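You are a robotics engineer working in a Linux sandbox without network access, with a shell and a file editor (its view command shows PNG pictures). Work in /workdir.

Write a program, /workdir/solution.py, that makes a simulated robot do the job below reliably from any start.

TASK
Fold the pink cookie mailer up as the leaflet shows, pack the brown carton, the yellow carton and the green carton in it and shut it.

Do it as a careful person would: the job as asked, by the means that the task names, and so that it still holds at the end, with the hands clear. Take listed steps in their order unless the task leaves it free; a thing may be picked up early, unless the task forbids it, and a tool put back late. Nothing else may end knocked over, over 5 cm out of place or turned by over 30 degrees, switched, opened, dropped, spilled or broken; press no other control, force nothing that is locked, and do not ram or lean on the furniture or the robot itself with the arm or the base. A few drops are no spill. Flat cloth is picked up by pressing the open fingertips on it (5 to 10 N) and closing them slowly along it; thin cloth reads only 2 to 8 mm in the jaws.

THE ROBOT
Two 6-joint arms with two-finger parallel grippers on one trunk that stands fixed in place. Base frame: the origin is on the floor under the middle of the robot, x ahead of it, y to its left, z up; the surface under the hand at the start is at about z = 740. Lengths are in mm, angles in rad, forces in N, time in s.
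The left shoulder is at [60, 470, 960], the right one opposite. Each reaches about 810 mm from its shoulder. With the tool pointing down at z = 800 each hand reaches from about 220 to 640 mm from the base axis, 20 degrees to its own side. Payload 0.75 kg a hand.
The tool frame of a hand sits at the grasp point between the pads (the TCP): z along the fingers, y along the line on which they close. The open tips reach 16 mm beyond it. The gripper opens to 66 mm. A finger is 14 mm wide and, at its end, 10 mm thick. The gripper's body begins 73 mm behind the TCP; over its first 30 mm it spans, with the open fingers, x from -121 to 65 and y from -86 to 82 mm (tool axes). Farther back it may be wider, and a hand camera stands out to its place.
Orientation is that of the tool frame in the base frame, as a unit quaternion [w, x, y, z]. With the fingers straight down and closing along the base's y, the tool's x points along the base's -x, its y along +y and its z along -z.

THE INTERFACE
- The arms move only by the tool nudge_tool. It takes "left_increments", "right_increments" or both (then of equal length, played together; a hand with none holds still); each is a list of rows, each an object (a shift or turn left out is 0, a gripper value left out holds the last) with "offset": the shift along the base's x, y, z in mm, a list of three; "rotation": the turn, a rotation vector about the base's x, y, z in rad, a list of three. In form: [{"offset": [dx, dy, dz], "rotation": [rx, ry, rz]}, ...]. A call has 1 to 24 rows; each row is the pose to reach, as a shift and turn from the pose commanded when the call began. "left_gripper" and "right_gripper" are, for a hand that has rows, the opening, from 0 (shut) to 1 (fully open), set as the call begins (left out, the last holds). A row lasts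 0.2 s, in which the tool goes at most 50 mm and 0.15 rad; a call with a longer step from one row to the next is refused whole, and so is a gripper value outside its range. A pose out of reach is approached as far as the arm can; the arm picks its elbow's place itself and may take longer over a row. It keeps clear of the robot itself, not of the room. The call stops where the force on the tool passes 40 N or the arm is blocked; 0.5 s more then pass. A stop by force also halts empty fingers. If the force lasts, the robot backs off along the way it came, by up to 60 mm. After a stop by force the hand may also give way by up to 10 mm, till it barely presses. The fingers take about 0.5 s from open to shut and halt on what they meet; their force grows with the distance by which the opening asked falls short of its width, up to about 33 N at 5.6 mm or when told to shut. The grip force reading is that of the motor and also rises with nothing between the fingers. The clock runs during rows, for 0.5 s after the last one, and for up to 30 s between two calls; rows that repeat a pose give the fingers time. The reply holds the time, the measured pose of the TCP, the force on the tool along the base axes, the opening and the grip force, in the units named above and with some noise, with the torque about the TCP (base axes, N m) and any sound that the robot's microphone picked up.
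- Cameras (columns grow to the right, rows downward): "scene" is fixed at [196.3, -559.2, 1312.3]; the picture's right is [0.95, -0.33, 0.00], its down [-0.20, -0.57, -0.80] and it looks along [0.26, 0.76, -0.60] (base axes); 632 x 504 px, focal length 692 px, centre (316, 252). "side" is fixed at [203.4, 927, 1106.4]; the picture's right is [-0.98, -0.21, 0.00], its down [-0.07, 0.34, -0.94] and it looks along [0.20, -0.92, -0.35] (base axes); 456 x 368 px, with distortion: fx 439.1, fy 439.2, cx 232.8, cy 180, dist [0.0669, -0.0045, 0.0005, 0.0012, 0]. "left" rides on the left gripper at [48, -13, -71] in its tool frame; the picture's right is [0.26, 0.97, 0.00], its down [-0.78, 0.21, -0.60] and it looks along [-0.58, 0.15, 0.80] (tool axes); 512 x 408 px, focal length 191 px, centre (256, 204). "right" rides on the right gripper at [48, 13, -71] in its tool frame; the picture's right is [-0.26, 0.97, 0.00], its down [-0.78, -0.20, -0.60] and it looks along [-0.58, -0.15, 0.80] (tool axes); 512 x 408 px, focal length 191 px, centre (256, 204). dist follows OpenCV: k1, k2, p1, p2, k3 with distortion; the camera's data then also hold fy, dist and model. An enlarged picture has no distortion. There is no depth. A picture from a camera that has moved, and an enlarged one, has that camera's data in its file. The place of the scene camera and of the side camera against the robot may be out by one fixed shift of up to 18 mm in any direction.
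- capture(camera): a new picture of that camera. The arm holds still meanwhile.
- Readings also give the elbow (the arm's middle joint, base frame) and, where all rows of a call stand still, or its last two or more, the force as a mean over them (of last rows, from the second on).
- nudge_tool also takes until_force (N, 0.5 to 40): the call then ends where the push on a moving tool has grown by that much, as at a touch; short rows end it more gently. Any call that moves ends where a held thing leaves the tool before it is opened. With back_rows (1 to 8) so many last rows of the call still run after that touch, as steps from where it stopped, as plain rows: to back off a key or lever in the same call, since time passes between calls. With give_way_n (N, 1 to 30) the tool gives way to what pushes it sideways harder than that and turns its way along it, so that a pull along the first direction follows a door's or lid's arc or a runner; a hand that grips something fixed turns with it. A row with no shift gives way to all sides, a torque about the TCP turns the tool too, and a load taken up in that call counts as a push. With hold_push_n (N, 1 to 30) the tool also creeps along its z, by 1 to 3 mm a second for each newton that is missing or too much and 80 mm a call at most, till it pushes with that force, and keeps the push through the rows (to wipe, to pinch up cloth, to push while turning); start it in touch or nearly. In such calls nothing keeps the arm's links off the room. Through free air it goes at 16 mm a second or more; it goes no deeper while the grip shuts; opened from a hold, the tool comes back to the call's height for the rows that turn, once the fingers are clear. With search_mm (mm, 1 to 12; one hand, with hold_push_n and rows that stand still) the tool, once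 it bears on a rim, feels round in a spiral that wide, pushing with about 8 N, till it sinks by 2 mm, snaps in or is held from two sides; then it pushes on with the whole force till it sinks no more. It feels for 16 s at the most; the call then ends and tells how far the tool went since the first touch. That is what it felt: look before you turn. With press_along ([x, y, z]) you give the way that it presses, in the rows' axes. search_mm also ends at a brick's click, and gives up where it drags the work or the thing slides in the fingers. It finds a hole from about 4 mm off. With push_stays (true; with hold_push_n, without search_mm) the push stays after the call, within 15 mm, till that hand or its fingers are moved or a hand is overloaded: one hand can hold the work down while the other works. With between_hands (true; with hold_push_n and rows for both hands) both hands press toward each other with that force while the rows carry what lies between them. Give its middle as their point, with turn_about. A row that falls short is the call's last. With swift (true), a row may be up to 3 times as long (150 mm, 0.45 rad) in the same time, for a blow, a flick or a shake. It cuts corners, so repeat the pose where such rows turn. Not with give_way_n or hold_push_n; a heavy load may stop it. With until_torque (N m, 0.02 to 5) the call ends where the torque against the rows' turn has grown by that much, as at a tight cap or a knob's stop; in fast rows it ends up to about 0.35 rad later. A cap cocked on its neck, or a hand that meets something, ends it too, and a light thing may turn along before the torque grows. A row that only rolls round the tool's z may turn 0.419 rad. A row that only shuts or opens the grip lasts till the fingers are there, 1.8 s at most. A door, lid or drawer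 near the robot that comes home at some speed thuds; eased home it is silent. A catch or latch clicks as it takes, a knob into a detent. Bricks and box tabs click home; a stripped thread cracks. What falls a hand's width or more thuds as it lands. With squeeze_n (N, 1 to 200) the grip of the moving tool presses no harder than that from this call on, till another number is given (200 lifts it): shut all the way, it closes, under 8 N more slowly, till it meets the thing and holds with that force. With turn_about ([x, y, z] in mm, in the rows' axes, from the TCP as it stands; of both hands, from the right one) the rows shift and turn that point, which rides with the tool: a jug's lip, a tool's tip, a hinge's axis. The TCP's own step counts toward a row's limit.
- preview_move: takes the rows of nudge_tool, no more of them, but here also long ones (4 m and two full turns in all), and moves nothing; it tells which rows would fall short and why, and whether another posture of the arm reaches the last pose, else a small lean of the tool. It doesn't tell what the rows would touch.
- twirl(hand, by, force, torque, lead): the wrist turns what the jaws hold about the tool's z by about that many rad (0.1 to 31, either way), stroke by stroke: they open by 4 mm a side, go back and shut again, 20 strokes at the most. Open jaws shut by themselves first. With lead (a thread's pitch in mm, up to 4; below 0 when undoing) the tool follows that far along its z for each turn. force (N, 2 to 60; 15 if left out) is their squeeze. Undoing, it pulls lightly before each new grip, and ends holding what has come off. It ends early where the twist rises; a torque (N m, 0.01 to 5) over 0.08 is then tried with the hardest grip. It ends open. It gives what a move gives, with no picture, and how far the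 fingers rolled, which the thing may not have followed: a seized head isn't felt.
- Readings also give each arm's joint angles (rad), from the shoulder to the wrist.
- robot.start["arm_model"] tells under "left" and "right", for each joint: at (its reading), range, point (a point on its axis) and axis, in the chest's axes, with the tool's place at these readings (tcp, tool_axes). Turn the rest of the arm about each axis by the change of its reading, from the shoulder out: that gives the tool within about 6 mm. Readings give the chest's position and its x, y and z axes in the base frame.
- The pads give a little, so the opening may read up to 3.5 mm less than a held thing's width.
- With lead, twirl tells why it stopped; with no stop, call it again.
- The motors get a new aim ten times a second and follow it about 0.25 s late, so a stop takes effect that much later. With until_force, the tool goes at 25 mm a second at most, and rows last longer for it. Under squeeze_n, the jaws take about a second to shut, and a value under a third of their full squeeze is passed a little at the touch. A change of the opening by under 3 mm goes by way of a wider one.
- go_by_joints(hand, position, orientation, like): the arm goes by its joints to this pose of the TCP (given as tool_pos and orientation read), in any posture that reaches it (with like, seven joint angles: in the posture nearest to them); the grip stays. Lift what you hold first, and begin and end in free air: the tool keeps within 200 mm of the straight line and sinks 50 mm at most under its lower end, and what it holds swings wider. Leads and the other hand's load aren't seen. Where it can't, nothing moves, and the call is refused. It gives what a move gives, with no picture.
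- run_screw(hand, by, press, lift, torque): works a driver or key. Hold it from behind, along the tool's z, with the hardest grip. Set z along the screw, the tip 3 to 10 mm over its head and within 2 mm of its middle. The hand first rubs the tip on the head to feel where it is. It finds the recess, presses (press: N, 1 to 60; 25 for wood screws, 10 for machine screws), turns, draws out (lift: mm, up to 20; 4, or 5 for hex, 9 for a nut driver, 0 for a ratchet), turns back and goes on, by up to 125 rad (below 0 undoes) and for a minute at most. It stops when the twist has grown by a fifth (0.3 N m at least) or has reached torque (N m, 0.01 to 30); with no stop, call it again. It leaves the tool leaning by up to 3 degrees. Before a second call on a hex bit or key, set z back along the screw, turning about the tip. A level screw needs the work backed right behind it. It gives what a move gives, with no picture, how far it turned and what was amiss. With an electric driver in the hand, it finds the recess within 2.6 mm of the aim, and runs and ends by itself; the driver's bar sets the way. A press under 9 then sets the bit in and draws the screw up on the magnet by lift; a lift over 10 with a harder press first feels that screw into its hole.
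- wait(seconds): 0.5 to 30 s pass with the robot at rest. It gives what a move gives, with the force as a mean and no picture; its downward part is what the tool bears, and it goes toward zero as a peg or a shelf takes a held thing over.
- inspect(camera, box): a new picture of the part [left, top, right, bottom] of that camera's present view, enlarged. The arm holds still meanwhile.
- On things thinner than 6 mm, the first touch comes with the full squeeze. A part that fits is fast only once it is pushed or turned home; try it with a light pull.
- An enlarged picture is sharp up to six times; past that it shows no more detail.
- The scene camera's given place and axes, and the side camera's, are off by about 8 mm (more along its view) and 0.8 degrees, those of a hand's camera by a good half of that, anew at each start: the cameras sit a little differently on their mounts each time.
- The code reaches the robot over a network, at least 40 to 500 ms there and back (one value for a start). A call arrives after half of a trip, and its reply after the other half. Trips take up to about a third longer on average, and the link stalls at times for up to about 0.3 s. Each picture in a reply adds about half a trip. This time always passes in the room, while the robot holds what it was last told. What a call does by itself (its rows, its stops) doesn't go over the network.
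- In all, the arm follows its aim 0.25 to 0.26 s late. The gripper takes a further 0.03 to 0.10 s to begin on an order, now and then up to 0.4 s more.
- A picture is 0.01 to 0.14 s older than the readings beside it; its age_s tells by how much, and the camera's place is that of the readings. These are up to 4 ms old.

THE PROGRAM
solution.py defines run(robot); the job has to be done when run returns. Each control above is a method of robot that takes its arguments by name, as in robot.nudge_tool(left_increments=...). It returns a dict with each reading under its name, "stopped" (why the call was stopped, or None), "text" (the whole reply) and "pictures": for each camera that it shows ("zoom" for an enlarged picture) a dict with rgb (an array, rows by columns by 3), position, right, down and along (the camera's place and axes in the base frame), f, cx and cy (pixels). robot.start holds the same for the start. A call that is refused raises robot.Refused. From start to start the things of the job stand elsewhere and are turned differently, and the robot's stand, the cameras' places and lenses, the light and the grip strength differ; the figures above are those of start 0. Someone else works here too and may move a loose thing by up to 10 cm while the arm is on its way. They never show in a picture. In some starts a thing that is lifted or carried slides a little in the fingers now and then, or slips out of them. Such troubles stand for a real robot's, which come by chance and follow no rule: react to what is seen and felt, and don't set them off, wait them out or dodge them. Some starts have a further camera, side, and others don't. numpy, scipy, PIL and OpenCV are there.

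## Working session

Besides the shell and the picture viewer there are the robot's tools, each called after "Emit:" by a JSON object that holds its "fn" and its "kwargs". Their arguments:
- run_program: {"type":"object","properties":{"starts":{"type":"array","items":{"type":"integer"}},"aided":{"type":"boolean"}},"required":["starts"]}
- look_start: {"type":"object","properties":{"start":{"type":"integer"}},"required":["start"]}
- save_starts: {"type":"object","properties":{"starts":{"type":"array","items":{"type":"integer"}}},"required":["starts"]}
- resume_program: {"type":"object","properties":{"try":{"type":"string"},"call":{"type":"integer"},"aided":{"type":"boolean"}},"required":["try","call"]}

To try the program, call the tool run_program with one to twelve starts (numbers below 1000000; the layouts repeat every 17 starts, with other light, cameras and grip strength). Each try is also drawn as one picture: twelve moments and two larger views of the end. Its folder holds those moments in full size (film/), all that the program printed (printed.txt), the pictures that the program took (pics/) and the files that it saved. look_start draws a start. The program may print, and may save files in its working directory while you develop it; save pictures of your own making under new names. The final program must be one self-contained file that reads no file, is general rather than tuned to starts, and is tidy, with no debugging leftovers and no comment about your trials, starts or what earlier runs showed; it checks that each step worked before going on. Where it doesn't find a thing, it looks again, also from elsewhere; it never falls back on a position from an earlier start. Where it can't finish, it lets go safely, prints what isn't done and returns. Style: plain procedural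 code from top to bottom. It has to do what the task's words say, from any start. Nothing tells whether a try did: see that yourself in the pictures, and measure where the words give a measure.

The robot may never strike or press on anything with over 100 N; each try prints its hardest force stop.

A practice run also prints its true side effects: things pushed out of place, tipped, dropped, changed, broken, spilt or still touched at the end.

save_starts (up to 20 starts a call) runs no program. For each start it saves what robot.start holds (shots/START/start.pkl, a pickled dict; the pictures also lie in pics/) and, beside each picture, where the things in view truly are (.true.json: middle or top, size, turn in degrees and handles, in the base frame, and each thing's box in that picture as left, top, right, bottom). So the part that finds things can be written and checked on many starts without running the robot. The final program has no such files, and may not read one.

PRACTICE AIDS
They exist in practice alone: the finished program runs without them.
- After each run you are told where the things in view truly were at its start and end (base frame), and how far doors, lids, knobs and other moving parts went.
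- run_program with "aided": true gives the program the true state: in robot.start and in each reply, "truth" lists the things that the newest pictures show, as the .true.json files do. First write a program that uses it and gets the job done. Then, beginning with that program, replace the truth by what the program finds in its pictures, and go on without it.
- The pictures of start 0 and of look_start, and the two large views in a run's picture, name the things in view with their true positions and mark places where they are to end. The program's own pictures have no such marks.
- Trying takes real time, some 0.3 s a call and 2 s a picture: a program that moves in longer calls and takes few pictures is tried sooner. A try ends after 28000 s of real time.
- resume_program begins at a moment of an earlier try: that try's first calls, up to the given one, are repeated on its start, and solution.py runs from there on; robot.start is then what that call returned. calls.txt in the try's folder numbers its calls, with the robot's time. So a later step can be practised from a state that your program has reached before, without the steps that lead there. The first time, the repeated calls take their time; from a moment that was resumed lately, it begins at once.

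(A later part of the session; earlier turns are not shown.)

```bash
cd /workdir; cat f/p2_model.py f/p3_calib.py
```

```text
# ---------------------------------------------------------------- the mailer and the cartons

CARD = 2.7
CARTON = vec(72, 40, 28)
COLOURS = ("brown", "yellow", "green")


def build_panels():
    """name -> (parent, point on the crease, the crease's axis, outline), in the flat blank."""
    def mirrored(points):
        return points + [(u, -v) for u, v in points[::-1]]

    panels = {
        "floor": (None, None, None, mirrored([(-51.4, 93.2), (51.4, 93.2)])),
        "front": ("floor", (-51.4, 0), (0, 1),
                  mirrored([(-51.4, 90), (-108.8, 90), (-108.8, 10.5), (-101, 7.5), (-98, 0)])),
        "back": ("floor", (51.4, 0), (0, -1), mirrored([(51.4, 90), (109.4, 90)])),
        "lid": ("back", (109.4, 0), (0, -1), mirrored([(109.4, 82.6), (201.3, 82.6), (201.4, 84), (208.8, 84)])),
        "tuck": ("lid", (208.8, 0), (0, -1), mirrored(
            [(208.8, 78.4), (237, 78.4), (244.8, 77.2), (253.8, 71.2), (257.7, 65.2), (259.6, 56.8)])),
    }
    ear = [(54.3, 90), (54.3, 133.3), (58.2, 137.2), (90.9, 137.2), (105.3, 111.7), (106.8, 90)]
    wing = [(111.6, 82.6), (113.7, 93.7), (119.7, 104.2), (130.2, 114.7), (141.6, 123.7), (153.3, 131.2),
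            (183.9, 131.2), (201.3, 84), (201.3, 82.6)]
    outer = [(-51.4, 93.2), (-52.5, 99.7), (-52.5, 151.6), (52.5, 151.6), (52.5, 99.7), (51.4, 93.2)]
    top = [(-48.3, 151.6), (-48, 158.3), (48, 158.3), (48.3, 151.6)]
    inner = [(-48, 158.3), (-45, 213.3), (-9, 213.3), (-7.5, 216.3), (7.5, 216.3), (9, 213.3), (45, 213.3),
             (48, 158.3)]
    for side, s in SIDE.items():
        for name, parent, crease, outline in (
                ("front ear", "front", 90, [(-u, v) for u, v in ear]), ("back ear", "back", 90, ear),
                ("wing", "lid", 82.2, wing), ("outer", "floor", 93.2, outer),
                ("top", side + " outer", 151.4, top), ("inner", side + " top", 158.3, inner)):
            panels[f"{side} {name}"] = (parent, (0, s * crease), (s, 0), [(u, s * v) for u, v in outline])
    return panels


PANELS = build_panels()


def panel_frames(angles):
    """name -> (turn, shift) that takes a panel from the flat blank to its folded place."""
    frames = {"floor": (np.eye(3), ZERO)}
    for name, (parent, point, axis, _) in PANELS.items():
        if parent:
            turn, shift = frames[parent]
            pivot = vec(*point, CARD / 2)
            fold = rotation(vec(*axis, 0) * math.radians(angles[name]))
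            frames[name] = (turn @ fold, shift + turn @ (pivot - fold @ pivot))
    return frames


def cut_edges(step):
    """Points along the blank's cut edges: panel, place, outward normal, and whether they face a slit."""
    outlines = {name: np.array(panel[3], np.float32) for name, panel in PANELS.items()}

    def on_card(point):
        return any(cv2.pointPolygonTest(o, tuple(map(float, point)), False) >= 0 for o in outlines.values())

    found = []
    for name, outline in outlines.items():
        for a, b in zip(outline, np.roll(outline, -1, 0)):
            length = norm(b - a)
            if length < 5:
                continue
            normal = vec(b[1] - a[1], a[0] - b[0]) / length
            if cv2.pointPolygonTest(outline, tuple(map(float, (a + b) / 2 + 0.3 * normal)), False) > 0:
                normal = -normal
            count = max(1, int(length / step))
            for point in a + np.outer((np.arange(count) + 0.5) / count, b - a):
                if not on_card(point + normal):
                    found.append((name, vec(*point, CARD), vec(*normal, 0), on_card(point + 5 * normal)))
    return found


RIM = np.array([point for _, point, _, slit in cut_edges(5) if not slit])
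RIM_NORMALS = np.array([normal for _, _, normal, slit in cut_edges(5) if not slit])


def set_frame(x, y, yaw):
    job.origin, job.yaw, job.axes = vec(x, y, TABLE), yaw, rz(yaw)


def frame():
    return vec(*job.origin[:2], job.yaw)


def to_base(points):
    return np.asarray(points, float) @ job.axes.T + job.origin


def to_mailer(points):
    return (points - job.origin) @ job.axes


def spot(target, axes, point=TIP, force=ZERO):
    """The waypoint that puts a point of the tool on a target; the rest is in the mailer's frame."""
    axes = job.axes @ axes
    return to_base(target) - axes @ point, axes, job.axes @ force


def where(hand, point=TIP):
    """Where a point of the tool is, in the mailer's frame."""
    place, axes = measured(hand)
    return to_mailer(place + axes @ point)


# ---------------------------------------------------------------- the hand's bulk

def hand_blocks(hand, opening):
    """The hand as blocks (low corner, high corner) in tool axes; the fingers come first."""
    blocks = []
    for z0, z1, x0, x1, thick in ((0, 14, -9, 8, 9.7), (-15, 0, -15, 11, 13), (-32, -15, -22, 15, 19),
                                  (-57, -32, -30, 27, 27), (-73, -57, -22, 20, 27)):
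        blocks.append(((x0, opening / 2, z0), (x1, opening / 2 + thick, z1)))
        blocks.append(((x0, -opening / 2 - thick, z0), (x1, -opening / 2, z1)))
    y = -13 * SIDE[hand]
    return np.array(blocks + [
        ((-24, -82, -97), (20, 82, -73)), ((-42, -82, -101), (32, 82, -95)), ((20, y - 13, -93), (65, y + 13, -68)),
        ((-121, -23, -138), (-68, 23, -93)), ((-70, -20, -136), (-40, 20, -112)),
        ((-44, -24, -132), (16, 24, -86)), ((-32, -32, -235), (32, 32, -130))], float)


def block_edges(low, high, step=9):
    """Points along the edges of a block."""
    ticks = [np.linspace(a, b, max(2, math.ceil((b - a) / step) + 1)) for a, b in zip(low, high)]
    points = np.stack(np.meshgrid(*ticks), -1).reshape(-1, 3)
    return points[((points == low) | (points == high)).sum(1) >= 2]


def gap_to_blocks(points, blocks):
    """Distance from each point to each block; below 0 inside."""
    over = np.maximum(blocks[:, 0] - points[:, None], points[:, None] - blocks[:, 1])
    return np.linalg.norm(np.maximum(over, 0), axis=2) + np.minimum(over.max(2), 0)


STAND = np.array([[(-200, -560, 775), (187, 560, 848)]], float)


CARTON_EDGES = block_edges(-CARTON / 2, CARTON / 2)


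def hand_points(hand, opening):
    return np.vstack([block_edges(*block, 20) for block in hand_blocks(hand, opening)])


def room(hand, waypoint, opening, obstacles):
    """The least gap between a hand at a waypoint and the robot's stand or any of the given points."""
    place, axes, _ = waypoint
    to_stand = gap_to_blocks(hand_points(hand, opening) @ axes.T + place, STAND).min()
    return min(to_stand, gap_to_blocks((obstacles - place) @ axes, hand_blocks(hand, opening)).min())


def mailer_points():
    """Points along the outlines of all panels, in the base frame."""
    points = []
    for name, (turn, shift) in panel_frames(job.angles).items():
        outline = np.c_[PANELS[name][3], np.full(len(PANELS[name][3]), CARD / 2)]
        for a, b in zip(outline, np.roll(outline, -1, 0)):
            points.append(np.linspace(a, b, math.ceil(norm(b - a) / 10), endpoint=False) @ turn.T + shift)
    return to_base(np.vstack(points))


def carton_points(pose):
    """Points along the edges of a carton that lies at (x, y, yaw) on the table."""
    return CARTON_EDGES @ rz(pose[2]).T + vec(*pose[:2], TABLE + CARTON[2] / 2)
# ---------------------------------------------------------------- pictures

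def camera_axes(camera):
    return np.array([camera["right"], camera["down"], camera["along"]])


def placed(camera, position, axes):
    return dict(camera, position=position, right=axes[0], down=axes[1], along=axes[2])


def hand_camera(hand, q, camera, fix):
    """A hand's camera at its true place for these joint readings."""
    place, axes = true_pose(hand, q, fix)
    position, mount = arms[hand].mount
    return placed(camera, place + axes @ (position + fix[6:9]), mount @ rotation(fix[9:12]).T @ axes.T)


def project(camera, points):
    local = (points - camera["position"]) @ camera_axes(camera).T
    depth = np.maximum(local[..., 2:], 1e-3)
    return local[..., :2] / depth * camera["f"] + (camera["cx"], camera["cy"])


def in_view(camera, pixels, margin=3):
    rows, columns = camera["rgb"].shape[:2]
    return (pixels > margin).all(-1) & (pixels < (columns - margin, rows - margin)).all(-1)


def sample(image, pixels):
    """The image's values at pixel places, interpolated."""
    grid = np.clip(pixels.reshape(-1, pixels.shape[-2], 2) - 0.5, -1, 5000).astype(np.float32)
    values = cv2.remap(image, grid, None, cv2.INTER_LINEAR, borderMode=cv2.BORDER_REPLICATE)
    return values.reshape(pixels.shape[:-1] + image.shape[2:])


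def camera_now(name):
    if name in HANDS:
        return hand_camera(name, read_joints(name), job.cameras[name], arms[name].fix)
    return job.cameras[name]


def picture(name, points=None):
    """A new picture, enlarged around the points if any are given; None if they aren't in view."""
    camera = camera_now(name)
    if points is None:
        reply = call("capture", camera=name)
    else:
        size = np.array(camera["rgb"].shape[1::-1])
        pixels = project(camera, points)
        low, high = np.clip(pixels.min(0), 0, size), np.clip(pixels.max(0), 0, size)
        if (high - low).min() < 12:
            return None
        half = size * np.clip(((high - low) / size).max(), 1 / 6, 1) / 2
        middle = np.clip((low + high) / 2, half, size - half)
        reply = call("inspect", camera=name, box=[int(x) for x in (*(middle - half), *(middle + half))])
    shot = next(iter(reply["pictures"].values()))
    camera = camera_now(name)
    return dict(placed(shot, camera["position"], camera_axes(camera)), name=name)


def pinkness(rgb):
    smooth = cv2.GaussianBlur(rgb.astype(np.float32), (0, 0), 0.7)
    return (smooth[..., 0] + smooth[..., 2] - 2 * smooth[..., 1]) / (smooth.sum(2) + 150)


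def robot_mask(view):
    """1 where the dark robot hides the room, else 0."""
    pink, grey = pinkness(view["rgb"]), view["rgb"].astype(np.float32).mean(2)
    level = 0.45 * np.median(grey[pink > 0.06]) if (pink > 0.06).any() else 60
    dark = cv2.morphologyEx((grey < level).astype(np.uint8), cv2.MORPH_OPEN, np.ones((9, 9)))
    return cv2.dilate(dark, np.ones((5, 5))).astype(np.float32)


def edge_normals(view, points, along, outward):
    """Where edge points lie in a picture, and the edges' outward normals there."""
    pixels = project(view, points)
    tangent = project(view, points + 0.5 * along) - pixels
    normals = np.stack([tangent[:, 1], -tangent[:, 0]], 1)
    normals *= np.sign((normals * (project(view, points + 0.5 * outward) - pixels)).sum(1))[:, None]
    return pixels, normals / (np.linalg.norm(normals, axis=1)[:, None] + 1e-9)


def strongest_fall(image, pixels, normals, span):
    """The steepest fall of an image along each normal: its place, its height and the value before it."""
    steps = np.arange(-span - 1.5, span + 1.51, 0.25)
    values = sample(image, pixels[:, None] + normals[:, None] * steps[:, None])
    fall = values[:, :-12] - values[:, 12:]
    rows, best = np.arange(len(fall)), fall.argmax(1)
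    near = np.abs(np.arange(fall.shape[1]) - best[:, None]) < 8
    weight = np.clip(fall - 0.7 * fall[rows, best][:, None], 0, None) * near
    offset = (weight * steps[6:-6]).sum(1) / (weight.sum(1) + 1e-9)
    return pixels + normals * offset[:, None], fall[rows, best], values[rows, best]


# ---------------------------------------------------------------- finding the flat blank

def table_grid(step):
    xs, ys = np.arange(-60, 860, step), np.arange(-560, 700, step)
    return np.stack([*np.meshgrid(xs, ys), np.full((len(ys), len(xs)), TABLE)], -1)


def search_blank(views):
    """The pose at which the blank's shape best covers the pink on the table, and the share that fits."""
    step, half = 5, 58
    grid = table_grid(step)
    evidence = np.zeros(grid.shape[:2], np.float32)
    for view in views:
        signs = np.where(robot_mask(view) > 0, 0, np.where(pinkness(view["rgb"]) > 0.035, 1, -1))
        pixels = project(view, grid)
        evidence += sample(signs.astype(np.float32), pixels) * in_view(view, pixels)
    evidence = cv2.copyMakeBorder(np.clip(evidence, -1, 1), *[half] * 4, cv2.BORDER_CONSTANT)
    best = (-1, None)
    for yaw in range(-180, 180, 4):
        shape = np.zeros((2 * half + 1,) * 2, np.uint8)
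        for panel in PANELS.values():
            outline = np.array(panel[3]) @ rz(yaw)[:2, :2].T / step + half
            cv2.fillPoly(shape, [np.round(outline).astype(np.int32)], 1)
        template = 2.0 * shape - cv2.dilate(shape, np.ones((9, 9)))
        scores = cv2.matchTemplate(evidence, template.astype(np.float32), cv2.TM_CCORR)
        _, score, _, (column, row) = cv2.minMaxLoc(scores)
        best = max(best, (score / np.abs(template).sum(), (*grid[row, column, :2], yaw)))
    return best[1], best[0]


def rim_hits(view, axes, origin, span):
    """The blank's rim in a picture: points of the rim, their normals and the pixels where they show."""
    if "pink" not in view:
        view.update(pink=pinkness(view["rgb"]), hidden=robot_mask(view))
    pixels, normals = edge_normals(view, RIM @ axes.T + origin, np.cross(RIM_NORMALS, UP) @ axes.T,
                                   RIM_NORMALS @ axes.T)
    hits, fall, before = strongest_fall(view["pink"], pixels, normals, span)
    ok = in_view(view, pixels) & (fall > 0.025) & (before > 0.04) & (sample(view["hidden"], hits) < 0.5)
    return RIM[ok], normals[ok], hits[ok]


def fit_blank(view, doubt):
    """The flat blank's pose as a camera sees it that may be turned by doubt degrees; None if unseen."""
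    signs = np.where(robot_mask(view) > 0, 0, np.where(pinkness(view["rgb"]) > 0.035, 1, -1))
    signs = cv2.GaussianBlur(signs.astype(np.float32), (0, 0), 2)
    ticks, eye = np.linspace(-doubt, doubt, 13), view["position"]
    tilts = np.radians([(a, b, c) for a in ticks for b in ticks for c in ticks[::2]]) @ camera_axes(view)
    turns = Rotation.from_rotvec(tilts).as_matrix()

    def seen(margin):
        points = to_base(RIM + margin * RIM_NORMALS)[::2]
        pixels = project(view, np.einsum("kij,nj->kni", turns, points - eye) + eye)
        return sample(signs, pixels) * in_view(view, pixels)

    best, most = None, 30
    for k in np.argsort(-np.minimum(seen(-6), -seen(8)).sum(1))[:3]:
        axes, origin = turns[k] @ job.axes, turns[k] @ (job.origin - eye) + eye
        for span in (16, 10, 7, 5, 3, 2, 1.5):
            points, normals, hits = rim_hits(view, axes, origin, span)
            if len(points) < 20:
                break
            points = points @ axes.T + origin
            middle = points.mean(0)

            def misses(x):
                moved = (points - middle) @ rotation(x[3:] / 200).T + middle + x[:3]
                return np.r_[((project(view, moved) - hits) * normals).sum(1), 0.02 * x]

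            fit = least_squares(misses, np.zeros(6), loss="cauchy", f_scale=max(0.4, span / 5))
            turn = rotation(fit.x[3:] / 200)
            axes, origin = turn @ axes, turn @ (origin - middle) + middle + fit.x[:3]
        else:
            good = (np.abs(fit.fun[:-6]) < 0.7).sum()
            if good > most:
                best, most = (axes, origin), good
    return best


# ---------------------------------------------------------------- calibration

CALIBRATION_POSES = [(0, 0, 0), (40, 10, 40), (15, -30, 85), (-20, 10, 60), (10, -40, 0), (45, -15, -40),
                     (15, 15, -85), (-15, -25, -50)]
FIX_SPREAD = vec(0.015, 0.015, 0.015, 0.05, 0.05, 0.08, 5, 5, 5, 0.01, 0.01, 0.01, 1, 1, 1.5)


def finger_hits(hand, view):
    """The edges of the open fingertips in the hand's own picture, as rim_hits gives them."""
    points, along, outward = [], [], []
    for s in (1, -1):
        half = width(hand) / 2
        a, b, c = vec(4.9, s * (half + 1.2), 15), vec(4.9, s * half, 15), vec(-4.9, s * half, 15)
        for start, end in ((a + vec(2.24, s * 4.97, -11), a), (b, c), (c, c + vec(-6.37, s * 1.68, -16))):
            for k in np.linspace(0.08, 0.92, 10):
                points.append(start + (end - start) * k)
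                along.append((end - start) / norm(end - start))
                outward.append(points[-1] - vec(0, s * (half + 3.5), 6))
    points, along, outward = map(np.array, (points, along, outward))
    place, axes = measured(hand)
    dark = -cv2.GaussianBlur(view["rgb"].astype(np.float32).mean(2), (0, 0), 0.7)
    scale = view["f"] / 190

    def edges(shift):
        return edge_normals(view, points @ axes.T + place + shift, along @ axes.T, outward @ axes.T)

    def contrast(shift):
        pixels, normals = edges(shift)
        step = 2.2 * scale * normals
        return np.minimum(sample(dark, pixels - step) - sample(dark, pixels + step), 40).mean()

    ticks = np.arange(-10, 10.1, 1.25)
    shift = max((vec(a, b, c) @ camera_axes(view) for a in ticks for b in ticks for c in (-6, 0, 6)), key=contrast)
    for span in (3, 1.5, 1, 1):
        pixels, normals = edges(shift)
        hits, fall, _ = strongest_fall(dark, pixels, normals, span * scale)
        ok = (fall > 12) & in_view(view, pixels)
        if ok.sum() < 8:
            break
        shift = least_squares(lambda x: ((edges(x)[0] - hits) * normals).sum(1)[ok] / scale, shift,
                              loss="cauchy", f_scale=0.3).x
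    return points[ok], normals[ok] / scale, hits[ok]


def calibration_pose(hand, out, back, roll, chance):
    """A pose near that leaning from which the hand sees the blank and is well clear of everything."""
    s = SIDE[hand]
    bulk = hand_blocks(hand, OPEN).reshape(-1, 3)
    for tries in range(2000):
        jitter = chance.normal(size=3) * tries / 30
        axes = rx(-s * (out + jitter[0])) @ ry(back + jitter[1]) @ rz(s * roll + jitter[2]) @ FINGERS_DOWN
        place = job.origin + chance.uniform((-80, -80, 100), (100, 220, 140)) * vec(1, s, 1)
        x, _, z = (bulk @ axes.T + place).T
        if z.min() < TABLE + 60 or x.max() > 560 or ((x < 230) & (z < TABLE + 150)).any():
            continue
        eye, ray = place + axes @ arms[hand].mount[0], axes @ vec(-0.3, 0.08 * s, 0.95)
        u, v, _ = to_mailer(eye + ray * (TABLE - eye[2]) / ray[2])
        if -50 < u < 150 and abs(v) < 130:
            q = posture(hand, place, axes)
            if q is not None and q[4] > 0.3:
                return place, axes, ZERO
    return None


def fit_fixes(sights):
    """Fits both arms' offsets and the blank's pose to all sights; returns the share of each that fits."""
    start = np.r_[arms["left"].fix, arms["right"].fix, frame(), 0]

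    def misses(x):
        found = []
        for hand, q, view, of_fingers, (points, normals, hits) in sights:
            fix = x[:15] if hand == "left" else x[15:30]
            place, axes = true_pose(hand, q, fix) if of_fingers else (vec(*x[30:32], TABLE + x[33]), rz(x[32]))
            pixels = project(hand_camera(hand, q, view, fix), points @ axes.T + place)
            found.append(((pixels - hits) * normals).sum(1) * (1 if of_fingers else 0.5))
        return found

    spread, centre = np.r_[FIX_SPREAD, FIX_SPREAD, 50, 50, 20, 2], np.r_[np.zeros(30), start[30:]]
    x = least_squares(lambda x: np.concatenate([0.7 * (x - centre) / spread, *misses(x)]), start, loss="soft_l1",
                      f_scale=0.5, x_scale=np.r_[FIX_SPREAD, FIX_SPREAD, 10, 10, 1, 2], max_nfev=30).x
    arms["left"].fix, arms["right"].fix = x[:15] - np.r_[np.zeros(14), x[33]], x[15:30] - np.r_[np.zeros(14), x[33]]
    set_frame(*x[30:33])
    for hand, arm in arms.items():
        arm.aim = (*true_pose(hand, arm.q), ZERO)
    return [np.mean(np.abs(miss) < 1.2) for miss in misses(x) if len(miss)]


def parked(hand):
    return vec(320, SIDE[hand] * 340, TABLE + 260), tool_axes(hand, 0, 0, -45), ZERO


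def fixed_cameras():
    return [name for name in job.cameras if name not in HANDS]


def fixed_views_of_blank():
    views = [picture(name, to_base(RIM + 45 * RIM_NORMALS)) for name in fixed_cameras()]
    return [view for view in views if view]


def find_blank():
    """Finds the flat blank roughly, with the fixed cameras or else from above with the hands."""
    swing({hand: parked(hand) for hand in HANDS})
    views = [picture("scene")]
    pose, share = search_blank(views)
    for y in (130, 300, -50):
        if share > 0.55:
            break
        hand = "left" if y > 0 else "right"
        swing({hand: (vec(370, y, TABLE + 300), FINGERS_DOWN, ZERO), OTHER[hand]: parked(OTHER[hand])})
        pose, share = max((pose, share), search_blank([picture("scene")]), search_blank([picture(hand)]),
                          key=lambda found: found[1])
    need(share > 0.3, "the flat mailer isn't to be seen")
    set_frame(*pose)


def calibrate():
    """Learns where fingers and cameras truly are, from how they see the flat blank."""
    find_blank()
    chance, sights = np.random.default_rng(1), []

    def sight(hand):
        view = picture(hand)
        pose = fit_blank(view, 9)
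        if pose:
            sights.append((hand, read_joints(hand), view, False, rim_hits(view, *pose, 1.5)))
        return view

    for hand in HANDS:
        swing({hand: viewpoint(hand), OTHER[hand]: parked(OTHER[hand])})
        sight(hand)
        for i, leaning in enumerate(CALIBRATION_POSES):
            pose = calibration_pose(hand, *leaning, chance)
            if pose:
                swing({hand: pose})
                view = sight(hand)
                if i % 4 == 0:
                    sights.append((hand, read_joints(hand), view, True, finger_hits(hand, view)))
        place, axes = measured(hand)
        view = picture(hand, vec((0, -55, 15), (0, 55, 15), (-25, 0, 0), (25, 0, 0)) @ axes.T + place)
        sights.append((hand, read_joints(hand), view, True, finger_hits(hand, view)))
        move(hand, shifted(arms[hand].aim, z=80), free=True)
    swing({hand: parked(hand) for hand in HANDS})
    for hand in HANDS:
        need(sum(s[0] == hand and not s[3] for s in sights) >= 4, f"the {hand} camera saw too little of the mailer")
    shares = fit_fixes(sights)
    need(np.mean(np.array(shares) > 0.6) > 0.8, "the pictures of the flat mailer don't agree")
    job.trusted = list(HANDS)
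    for view in fixed_views_of_blank():
        pose = fit_blank(view, 3)
        if pose:
            turn = job.axes @ pose[0].T
            position = turn @ (view["position"] - pose[1]) + job.origin
            if norm(position - view["position"]) < 70:
                job.cameras[view["name"]] = placed(job.cameras[view["name"]], position, camera_axes(view) @ turn.T)
                job.trusted.append(view["name"])
```

```bash
cd /workdir; cat f/p4_look.py f/p5_fold.py
```

```text
# ---------------------------------------------------------------- looking at the mailer

def viewpoint(hand, busy=False):
    """A pose from which a hand's camera has a free view of the mailer; busy: the other hand is at work."""
    s, other = SIDE[hand], OTHER[hand]
    place, axes, _ = arms[other].aim
    obstacles = hand_points(other, arms[other].opening) @ axes.T + place + (0 if busy else 1000 * UP)
    for turn, lean, distance in ((35, 30, 300), (20, 35, 310), (0, 38, 320), (-20, 38, 320), (0, 45, 370)):
        axes = rz(s * turn) @ tool_axes(hand, 0, lean, -90)
        ray = rz(s * turn) @ vec(0, -s * sin(lean + 13), -cos(lean + 13))
        pose = (to_base((10, 0, 50)) - distance * ray - axes @ arms[hand].mount[0], axes, ZERO)
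        q = posture(hand, *pose[:2])
        if q is not None and q[4] > 0.35 and room(hand, pose, OPEN, obstacles) > 45:
            return pose
    return parked(hand)


def expect(angles):
    job.angles.update(angles)
    job.changed.update(angles)


def views_of_mailer(cameras):
    points = mailer_points()
    points = np.vstack([points + 25 * way for way in np.vstack([np.eye(3), -np.eye(3)])])
    views = [picture(name, points) for name in cameras]
    return [view for view in views if view]


def look(hands=HANDS):
    swing({hand: viewpoint(hand, len(hands) == 1) for hand in hands}, {hand: OPEN for hand in hands})
    track(views_of_mailer([name for name in job.trusted if name in hands or name not in HANDS]))


def confirm(hand):
    track(views_of_mailer([hand, "scene"]), True)


def track(views, quick=False):
    pass


def find_cartons():
    views = []
    for y in (-330, -130):
        swing({"right": (vec(400, y, TABLE + 260), tool_axes("right", 0, 0, -90), ZERO), "left": parked("left")},
              {"right": OPEN})
        views.append(picture("right"))
        if y == -330:
            area = vec((215, -350, TABLE), (635, -350, TABLE), (215, 75, TABLE), (635, 75, TABLE))
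            views += [picture(name, area) for name in job.trusted if name not in HANDS]
    fit_cartons([view for view in views if view], COLOURS)


def look_at_carton(colour):
    middle = vec(*job.cartons[colour][:2], TABLE + 14)
    fit_cartons([picture("right", middle + 70 * np.vstack([np.eye(3), -np.eye(3)]))], [colour])


def fit_cartons(views, colours):
    pass


# ---------------------------------------------------------------- holding and shifting the mailer

HOME = vec(375, 20, 0)
SCOOPING_PLACE = vec(313, 168, 23)
REARING_WAY = (vec(295, 105, 9), vec(287, 30, -14))
WAY_HOME = vec(340, 25, -7)
CLOSING_PLACE = vec(385, 0, -8)


def distance_from(pose):
    """About how far the floor's corners lie from where a pose (x, y, yaw) would have them."""
    return norm(frame()[:2] - pose[:2]) + 2 * abs(wrap(job.yaw - pose[2]))


def holds_card(hand):
    return 1.2 < width(hand) < 4.5


def press_down(hand, u, v, axes, force):
    """Holds flat card down with the shut fingertips."""
    touch = spot((u, v, CARD + 0.6), axes, tip_corner(axes, -UP))
    swing({hand: shifted(touch, z=45)}, {hand: 0})
    confirm(hand)
    move(hand, shifted(touch, z=8), 7, free=True)
    move(hand, [touch, pressing(touch, force)], 3)


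def lift_off(hand, height=80):
    touch = shifted(arms[hand].aim)
    move(hand, [touch, shifted(touch, z=10)], 4)
    move(hand, shifted(touch, z=height), free=True)


def move_held(hand, waypoints, step, share=0.8):
    """One hand follows waypoints while the other holds the card down and takes up a share of its push."""
    path = through(hand, waypoints, step)
    place, axes, press = arms[OTHER[hand]].aim
    play({hand: path, OTHER[hand]: [(place, axes, press * UP - share * push * vec(1, 1, 0)) for _, _, push in path]})


def seat(hand):
    """Sets the floor on the table by the pinched front wall and notes where the wall is held."""
    move(hand, pressing(arms[hand].aim, 6))
    job.grasp = where(hand)[1:] - (0, CARD / 2)


def carry(hand, goal, grasp):
    """Shifts the mailer to a pose; grasp() gives the waypoint of the hand that holds it."""
    start, waypoints = frame(), []
    for k in (0.25, 0.5, 0.75, 1):
        set_frame(*(start + k * (goal - start)))
        waypoints.append(grasp())
    move(hand, waypoints, 12)


def unpinch(hand):
    move(hand, shifted(arms[hand].aim), grip=50)
    move(hand, shifted(arms[hand].aim, back=60), free=True)
    move(hand, shifted(arms[hand].aim, v=SIDE[hand] * 70, z=50), free=True)


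def pinch_front(hand, v=55, lean=20, height=28):
    """Takes hold of the upright front wall and brings the mailer home by it; returns the grasp."""
    axes = tool_axes(hand, 0, lean, 90)

    def astride():
        return spot((-53, SIDE[hand] * v, height), axes)

    def grasp():
        return spot((-51.4, job.grasp[0], job.grasp[1] + CARD / 2), axes)

    swing({hand: shifted(astride(), back=60)}, {hand: 50})
    confirm(hand)
    move(hand, astride(), 12, free=True)
    settle(hand)
    move(hand, pressing(astride(), 2), grip=0)
    need(holds_card(hand), "the front wall isn't in the fingers")
    seat(hand)
    carry(hand, HOME, grasp)
    look([OTHER[hand]])
    job.grasp[0] = where(hand)[1]
    return grasp


def slide_blank():
    """Both hands press on the flat blank and slide it to where its front edge can be scooped up."""
    start, press = frame(), 13
    shift = SCOOPING_PLACE - start
    shift[2] = wrap(shift[2])
    shift *= min(1, 65 / max(abs(shift[2]), 1))

    def on_way(point, k):
        x, y, yaw = start + k * shift
        return vec(x, y, TABLE) + rz(yaw) @ point

    def awkwardness(hand, point, axes):
        cost = -0.1 * abs(point[1])
        for k in (0, 0.5, 1):
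            place = on_way(point, k) - axes @ tip_corner(axes, -UP)
            q, bulk = posture(hand, place, axes), hand_points(hand, 0) @ axes.T + place
            cost += 500 if q is None else 300 * max(0, q[1] - 1.05)
            cost += 3 * max(0, 280 - place[0]) + 0.3 * max(0, place[0] - 450)
            cost += 8 * max(0, 12 - gap_to_blocks(bulk, STAND).min()) + 8 * max(0, bulk[:, 0].max() - 570)
        return cost

    points, axes = {}, {}
    for hand in HANDS:
        s = SIDE[hand] * np.sign(cos(start[2] + shift[2] / 2))
        choice = [(vec(u, s * v, CARD + 0.6), tool_axes(hand, *leaning))
                  for leaning in ((0, 18, 0), (15, 18, 0), (0, 22, 90))
                  for u, v in ((25, 180), (25, 125), (78, 112), (160, 105), (80, 60), (150, 60))]
        points[hand], axes[hand] = min(choice, key=lambda way: awkwardness(hand, *way))

    def both(*stages):
        """Each stage: share of the way, height, press, and pull along the way."""
        waypoints = {hand: [] for hand in HANDS}
        for hand, point in points.items():
            way = on_way(point, 1) - on_way(point, 0)
            for k, height, down, pull in stages:
                place = on_way(point, k) + height * UP - axes[hand] @ tip_corner(axes[hand], -UP)
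                waypoints[hand].append((place, axes[hand], pull * way / max(norm(way), 10) - down * UP))
        return waypoints

    swing({hand: path[0] for hand, path in both((0, 70, 0, 0)).items()}, {hand: 0 for hand in HANDS})
    confirm("left")
    move_both(both((0, 8, 0, 0)), 12, free=True)
    move_both(both((0, 0, 0, 0), (0, 0, press, 0)), 3)
    move_both(both(*[(k, 0, press, 0.4 * press) for k in np.linspace(0, 1, 6)]), 9)
    move_both(both((1, 0, press, 0), (1, 0, 0, 0), (1, 10, 0, 0)), 5)
    set_frame(*(start + shift))
    move_both(both((1, 90, 0, 0)), 30, free=True)


# ---------------------------------------------------------------- front wall and back wall

def scoop_front():
    """One pad of the open right hand catches the front wall's edge and lifts it by friction."""
    hand, start = "right", job.angles["front"]
    axes = rz(8) @ tool_axes(hand, -4, 33, -90)
    corner = vec(tip_corner(axes, -UP)[0], -OPEN / 2 * np.sign(axes[0, 1]), 14)
    edge, under = -51.4 - 57.4 * cos(start), np.clip(57.4 * sin(start), 0, 14)
    height = max(57.4 * sin(start) - under, 0)

    def pad(u, z, push=0, lift=0):
        return spot((u, -55, z), axes, corner, vec(push, 0, lift))

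    swing({hand: pad(-120, 70)}, {hand: OPEN})
    move(hand, pad(edge - 7, height + 7), 7, free=True)
    move(hand, pad(edge - 6, height + 3), 2, free=True)
    settle(hand)
    if start < 4:
        move(hand, [pad(edge - 6, 1), pad(edge - 6, 1, 0, -5)], 2)
        move_held(hand, [pad(edge, 1, 3, -6), pad(edge + 1, 1, 8, -8), pad(edge + 1, 1, 8, -20)], 4)
    else:
        move_held(hand, [pad(edge - 3, height + 2), pad(edge + 1, height + 2, 7, -2)], 4)
    under = max(under - 2, 0)
    move_held(hand, [pad(-51.4 - 56.4 * cos(a), 57.4 * sin(a) - under, np.interp(a, (0, 30, 65), (9, 7, 4)),
                         np.interp(a, (0, 20, 65), (1, 2, -2))) for a in np.linspace(start, 65, 14)], 6)
    move_held(hand, [pad(-66, 46 - under / 2, 4, -3), pad(-55, 38, 6, -2), pad(-37, 35, 8, -3)], 6)
    move_held(hand, [pad(-60, 38), pad(-100, 38), pad(-108, 40), pad(-108, 100)], 12)
    expect({"front": 57})


def rearing(angle, pitch, push=0, turn=0):
    """The right hand on the front wall, with the floor reared up about the back crease."""
    floor, wall = ry(angle), ry(pitch)
    target = vec(51.4, 0, CARD / 2) + floor @ vec(-102.8, 0, 0) + wall @ vec(0, *job.grasp)
    return spot(target, wall @ tool_axes("right", 0, 22, -90), force=floor @ vec(push, 0, turn))


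def raise_front_and_back():
    """Raises the front wall, then creases the back wall by rearing the floor up over it."""
    hand, other = "right", "left"
    flat = job.angles["back"] < 20
    if flat:
        press_down(other, 33, 12, tool_axes(other, 20, 24, 90), 16)
    else:
        press_down(other, 0, 125, tool_axes(other, 0, 12, -160), 16)
    for _ in range(6):
        look([hand])
        if job.angles["front"] > 45:
            break
        scoop_front()
    need(job.angles["front"] > 45, "the front wall doesn't come up")

    job.grasp = vec(-62, 27)
    goal = rearing(0, 0)
    swing({hand: shifted(goal, u=-25, z=60)}, {hand: OPEN})
    move(hand, shifted(goal, u=-25, z=6), 12, free=True)
    move_held(hand, [shifted(goal, u=-15), shifted(goal, u=28)], 8)
    move(hand, pressing(goal, 2), 9, grip=0)
    need(holds_card(hand), "the front wall isn't in the fingers")
    lift_off(other)
    swing({other: parked(other)})
    seat(hand)

    for pose in REARING_WAY:
        carry(hand, pose, lambda: rearing(0, np.interp(job.origin[1], (110, 170), (14, 0))))
    expect({"front": 104})
    look([other])
    job.grasp[0] = where(hand)[1] if abs(where(hand)[1] - job.grasp[0]) > 3 else job.grasp[0]
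    need(holds_card(hand), "the front wall has slipped from the fingers")

    def reared(angle, push, turn=0):
        return rearing(angle, np.interp(angle, (0, 90, 135), (14, 15, 38)), push, turn)

    upright = [reared(a, np.interp(a, (0, 70, 90), (2, 3, 12)), min(3.5, a / 12)) for a in range(6, 91, 6)]
    if flat:
        press_down(other, 96, 72, tool_axes(other, 14, 25, 0), 18)
        move_held(hand, upright, 8, share=0)
        lift_off(other, 20)
        move(other, spot((130, 220, 120), tool_axes(other, 0, 15, 0)), free=True)
    else:
        move(hand, upright, 8)
    move(hand, [reared(a, np.interp(a, (90, 132), (12, 7)), 4.5) for a in range(96, 133, 6)], 8)
    move(hand, [reared(a, np.interp(a, (60, 90, 110, 132), (0, 6, 8, 7))) for a in np.linspace(132, 50, 12)], 12)
    carry(hand, WAY_HOME, lambda: rearing(45, 10))
    move(hand, [rearing(a, a / 5) for a in (35, 20, 10, 0)], 12)
    carry(hand, HOME, lambda: rearing(0, 0))
    unpinch(hand)
    expect({"front": 60, "back": 68})


def crease_front():
    """Bends the front wall far over, so that it springs back to upright."""
    hand, other, top = "right", "left", 158
    press_down(other, 0, 125, tool_axes(other, 0, 12, -160), 18)

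    def pad(angle, radius, push):
        target = (-51.4 - radius * cos(angle) - 8 * sin(angle) ** 2, -30, 1.3 + radius * sin(angle) - 2 * cos(angle))
        axes = tool_axes(hand, np.interp(angle, (70, top), (0, -8)), 10, -165)
        return spot(target, axes, force=max(push, 0) * vec(sin(angle), 0, cos(angle)))

    before = spot((-113, -30, 22), tool_axes(hand, 0, 10, -165))
    swing({hand: shifted(before, z=63)}, {hand: 0})
    move(hand, before, 12, free=True)
    move_held(hand, [pad(a, np.interp(a, (40, 70, 110, top), (45, 36, 42, 46)), (a - 60) / 13)
                     for a in np.linspace(35, top, 16)], 8)
    move_held(hand, [pad(a, 48, (a - 85) / 9.3) for a in np.linspace(top, 70, 6)], 12)
    move(hand, shifted(arms[hand].aim, z=60), free=True)
    lift_off(other, 70)
    expect({"front": 88})


# ---------------------------------------------------------------- ears and side walls

def fold_ear(hand, wall):
    """The shut fingers sweep an ear far in, so that it springs back to square."""
    s, k = SIDE[hand], 1 if wall == "back" else -1
    sweep = []
    for angle in np.linspace(-35, 145, 13):
        if wall == "back":
            tilt = job.angles["back"] + np.interp(angle, (0, 40, 90, 145), (0, 6, 0, -12))
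            height = np.interp(angle, (0, 50), (30, 17))
            axes = tool_axes(hand, np.interp(angle, (0, 60), (10, -5)), 50, -70)
        else:
            tilt, height, axes = 88, 20, tool_axes(hand, 0, 20, -165)
        up, inward, outward = vec(k * cos(tilt), 0, sin(tilt)), vec(-k * sin(tilt), 0, cos(tilt)), vec(0, s, 0)
        along = outward * cos(angle) + inward * sin(angle)
        onward = inward * cos(angle) - outward * sin(angle)
        target = vec(k * 51.4, s * 90, 1.3) + up * height + along * np.interp(angle, (25, 60), (35, 31)) - 11 * onward
        sweep.append(spot(target, axes, force=onward * np.clip(angle / 50, 0, 3)))
    swing({hand: shifted(sweep[0], v=s * 60, z=70)}, {hand: 0})
    move(hand, [shifted(sweep[0], v=s * 25, z=20), sweep[0]], 15, free=True)
    move(hand, sweep, 9)
    back = [shifted(waypoint) for waypoint in sweep[-2:5:-2]]
    move(hand, back + [shifted(sweep[6], v=s * 45, z=25), shifted(sweep[6], v=s * 70, z=70)], 14)
    expect({f"{hand} {wall} ear": 80})


def ear_is_in(hand, wall):
    return job.angles[f"{hand} {wall} ear"] > 60


def fold_ears(hand):
    pinch_front(OTHER[hand])
    for wall in ("back", "front"):
        if not ear_is_in(hand, wall):
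            fold_ear(hand, wall)
    unpinch(OTHER[hand])


def at_side(hand, v, z, lean=0, back=-12, u=0, press=0):
    """The fingers beside or astride a side wall, v from the middle."""
    axes = tool_axes(hand, back, lean, 2 * lean - 180)
    return spot((u, SIDE[hand] * v, z), axes, force=-press * UP)


def tipped(waypoint, angle, v):
    """A waypoint turned about a line on the table that runs along u."""
    turn, pivot = job.axes @ rx(angle) @ job.axes.T, to_base((0, v, 0))
    return pivot + turn @ (waypoint[0] - pivot), turn @ waypoint[1], ZERO


def roll_side(hand, grasp, first):
    """Gets under the side panel while the other hand tips the mailer, raises it and rolls it over."""
    s, other = SIDE[hand], OTHER[hand]
    pivot, tip, back = (213, 10, 0) if first else (93, 15, -12)

    def finger(v, z, lean=0):
        pitch = back * (1 - lean / 45)
        return at_side(hand, v, z, lean, pitch, 2 + pitch * 0.7 * min(z, 60) / 60)

    def raising(angle, radius, lean):
        return finger(93 + radius * cos(angle), 1 + radius * sin(angle), lean)

    tipping = [tipped(grasp(), s * angle, -s * pivot) for angle in np.linspace(0, tip, 9)]
    swing({hand: finger(265, 90, 45)}, {hand: 0})
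    move(other, tipping[::4], 10)
    move(hand, [finger(240, 48, 45), finger(192, 30, 45)], 15, free=True)
    play({hand: line(arms[hand].aim, raising(22, 90, 45), count=8), other: tipping[-2::-1]})
    move(hand, [raising(40, 88, 45), raising(55, 88, 45), raising(70, 88, 30), raising(85, 88, 12),
                raising(95, 86, 0)], 8)
    move(hand, line(finger(86, 87), finger(112, 87), count=3), 50, grip=52)
    move(hand, [finger(95, 86), finger(82, 76), finger(74, 60), finger(74, 18)], 8)
    expect({f"{hand} outer": 90, f"{hand} top": 97, f"{hand} inner": 45,
            f"{hand} front ear": 90, f"{hand} back ear": 90})


def at_corner(hand, wall, press=0):
    """The fingers astride the back wall's ear and the back wall, at the side that is still open."""
    tilt = ry(90 - wall)
    return spot(vec(51.4, 0, CARD / 2) + tilt @ vec(-23, SIDE[hand] * 80, 22), tilt @ tool_axes(hand, 0, 55, -90),
                force=-press * UP)


def right_back_wall(hand):
    """Pulls the back wall upright by its free ear, which takes the other ear out of the inner wall's way."""
    wall = job.angles["back"]
    corner = at_corner(hand, wall)
    swing({hand: shifted(corner, v=SIDE[hand] * 40, z=20, back=70)}, {hand: OPEN})
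    move(hand, [shifted(corner, back=70), shifted(corner, back=25)], 15, free=True)
    settle(hand)
    move(hand, corner, 8, free=True)
    set_grip(hand, 0, squeeze_n=20)
    move(hand, [at_corner(hand, angle, 2) for angle in np.linspace(wall, 92, 6)], 6)
    move(hand, at_corner(hand, 93, 6), 4)


def click_side(hand):
    """Squeezes the inner wall against the outer one and presses its tab down into the slot."""
    for opening, v, z in ((36, 80, 20), (22, 85, 23), (0, 89, 26)):
        move(hand, at_side(hand, v, z), 3, grip=opening)
    squeezed = width(hand)
    move(hand, at_side(hand, 89, 26, press=17), 3)
    for squeeze in (15, 12, 9):
        if "click" in set_grip(hand, 0, squeeze_n=squeeze)["text"]:
            break
    move(hand, at_side(hand, 89, 24), grip=40, squeeze_n=200)
    move(hand, at_side(hand, 89, 100, u=-10), free=True)
    return 5 < squeezed < 11


def press_side(hand):
    """Presses on the wall's top, which drives the tab all the way home."""
    top = at_side(hand, 88, 62, u=-3)
    move(hand, shifted(top, z=18), grip=0, free=True)
    move(hand, [shifted(top, z=4), top, pressing(top, 12)], 4)
    move(hand, pressing(top, 22), 4)
    move(hand, [shifted(top, z=1), shifted(top, z=40)], 10)
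    move(hand, shifted(top, v=SIDE[hand] * 90, z=80), free=True)


def side_is_shut(hand):
    return job.angles[hand + " outer"] > 80 and job.angles[hand + " top"] + job.angles[hand + " inner"] > 160


def shut_side(hand):
    other = OTHER[hand]
    first = not side_is_shut(other)
    grasp = pinch_front(other) if first else pinch_front(other, 40, 27, 35)
    roll_side(hand, grasp, first)
    if first:
        move(hand, at_side(hand, 78, 18), 4, grip=40)
        unpinch(other)
        look([other])
        right_back_wall(other)
    squeezed = click_side(hand)
    if first:
        move(other, at_corner(other, 88), grip=OPEN, squeeze_n=200)
        clear = shifted(at_corner(other, 86), back=70)
        move(other, [clear, shifted(clear, v=SIDE[other] * 50, z=20)], 14, free=True)
    expect({f"{hand} top": 92, f"{hand} inner": 87, "back": 86, "front": 90})
    if squeezed:
        press_side(hand)
    if not first:
        unpinch(other)
```

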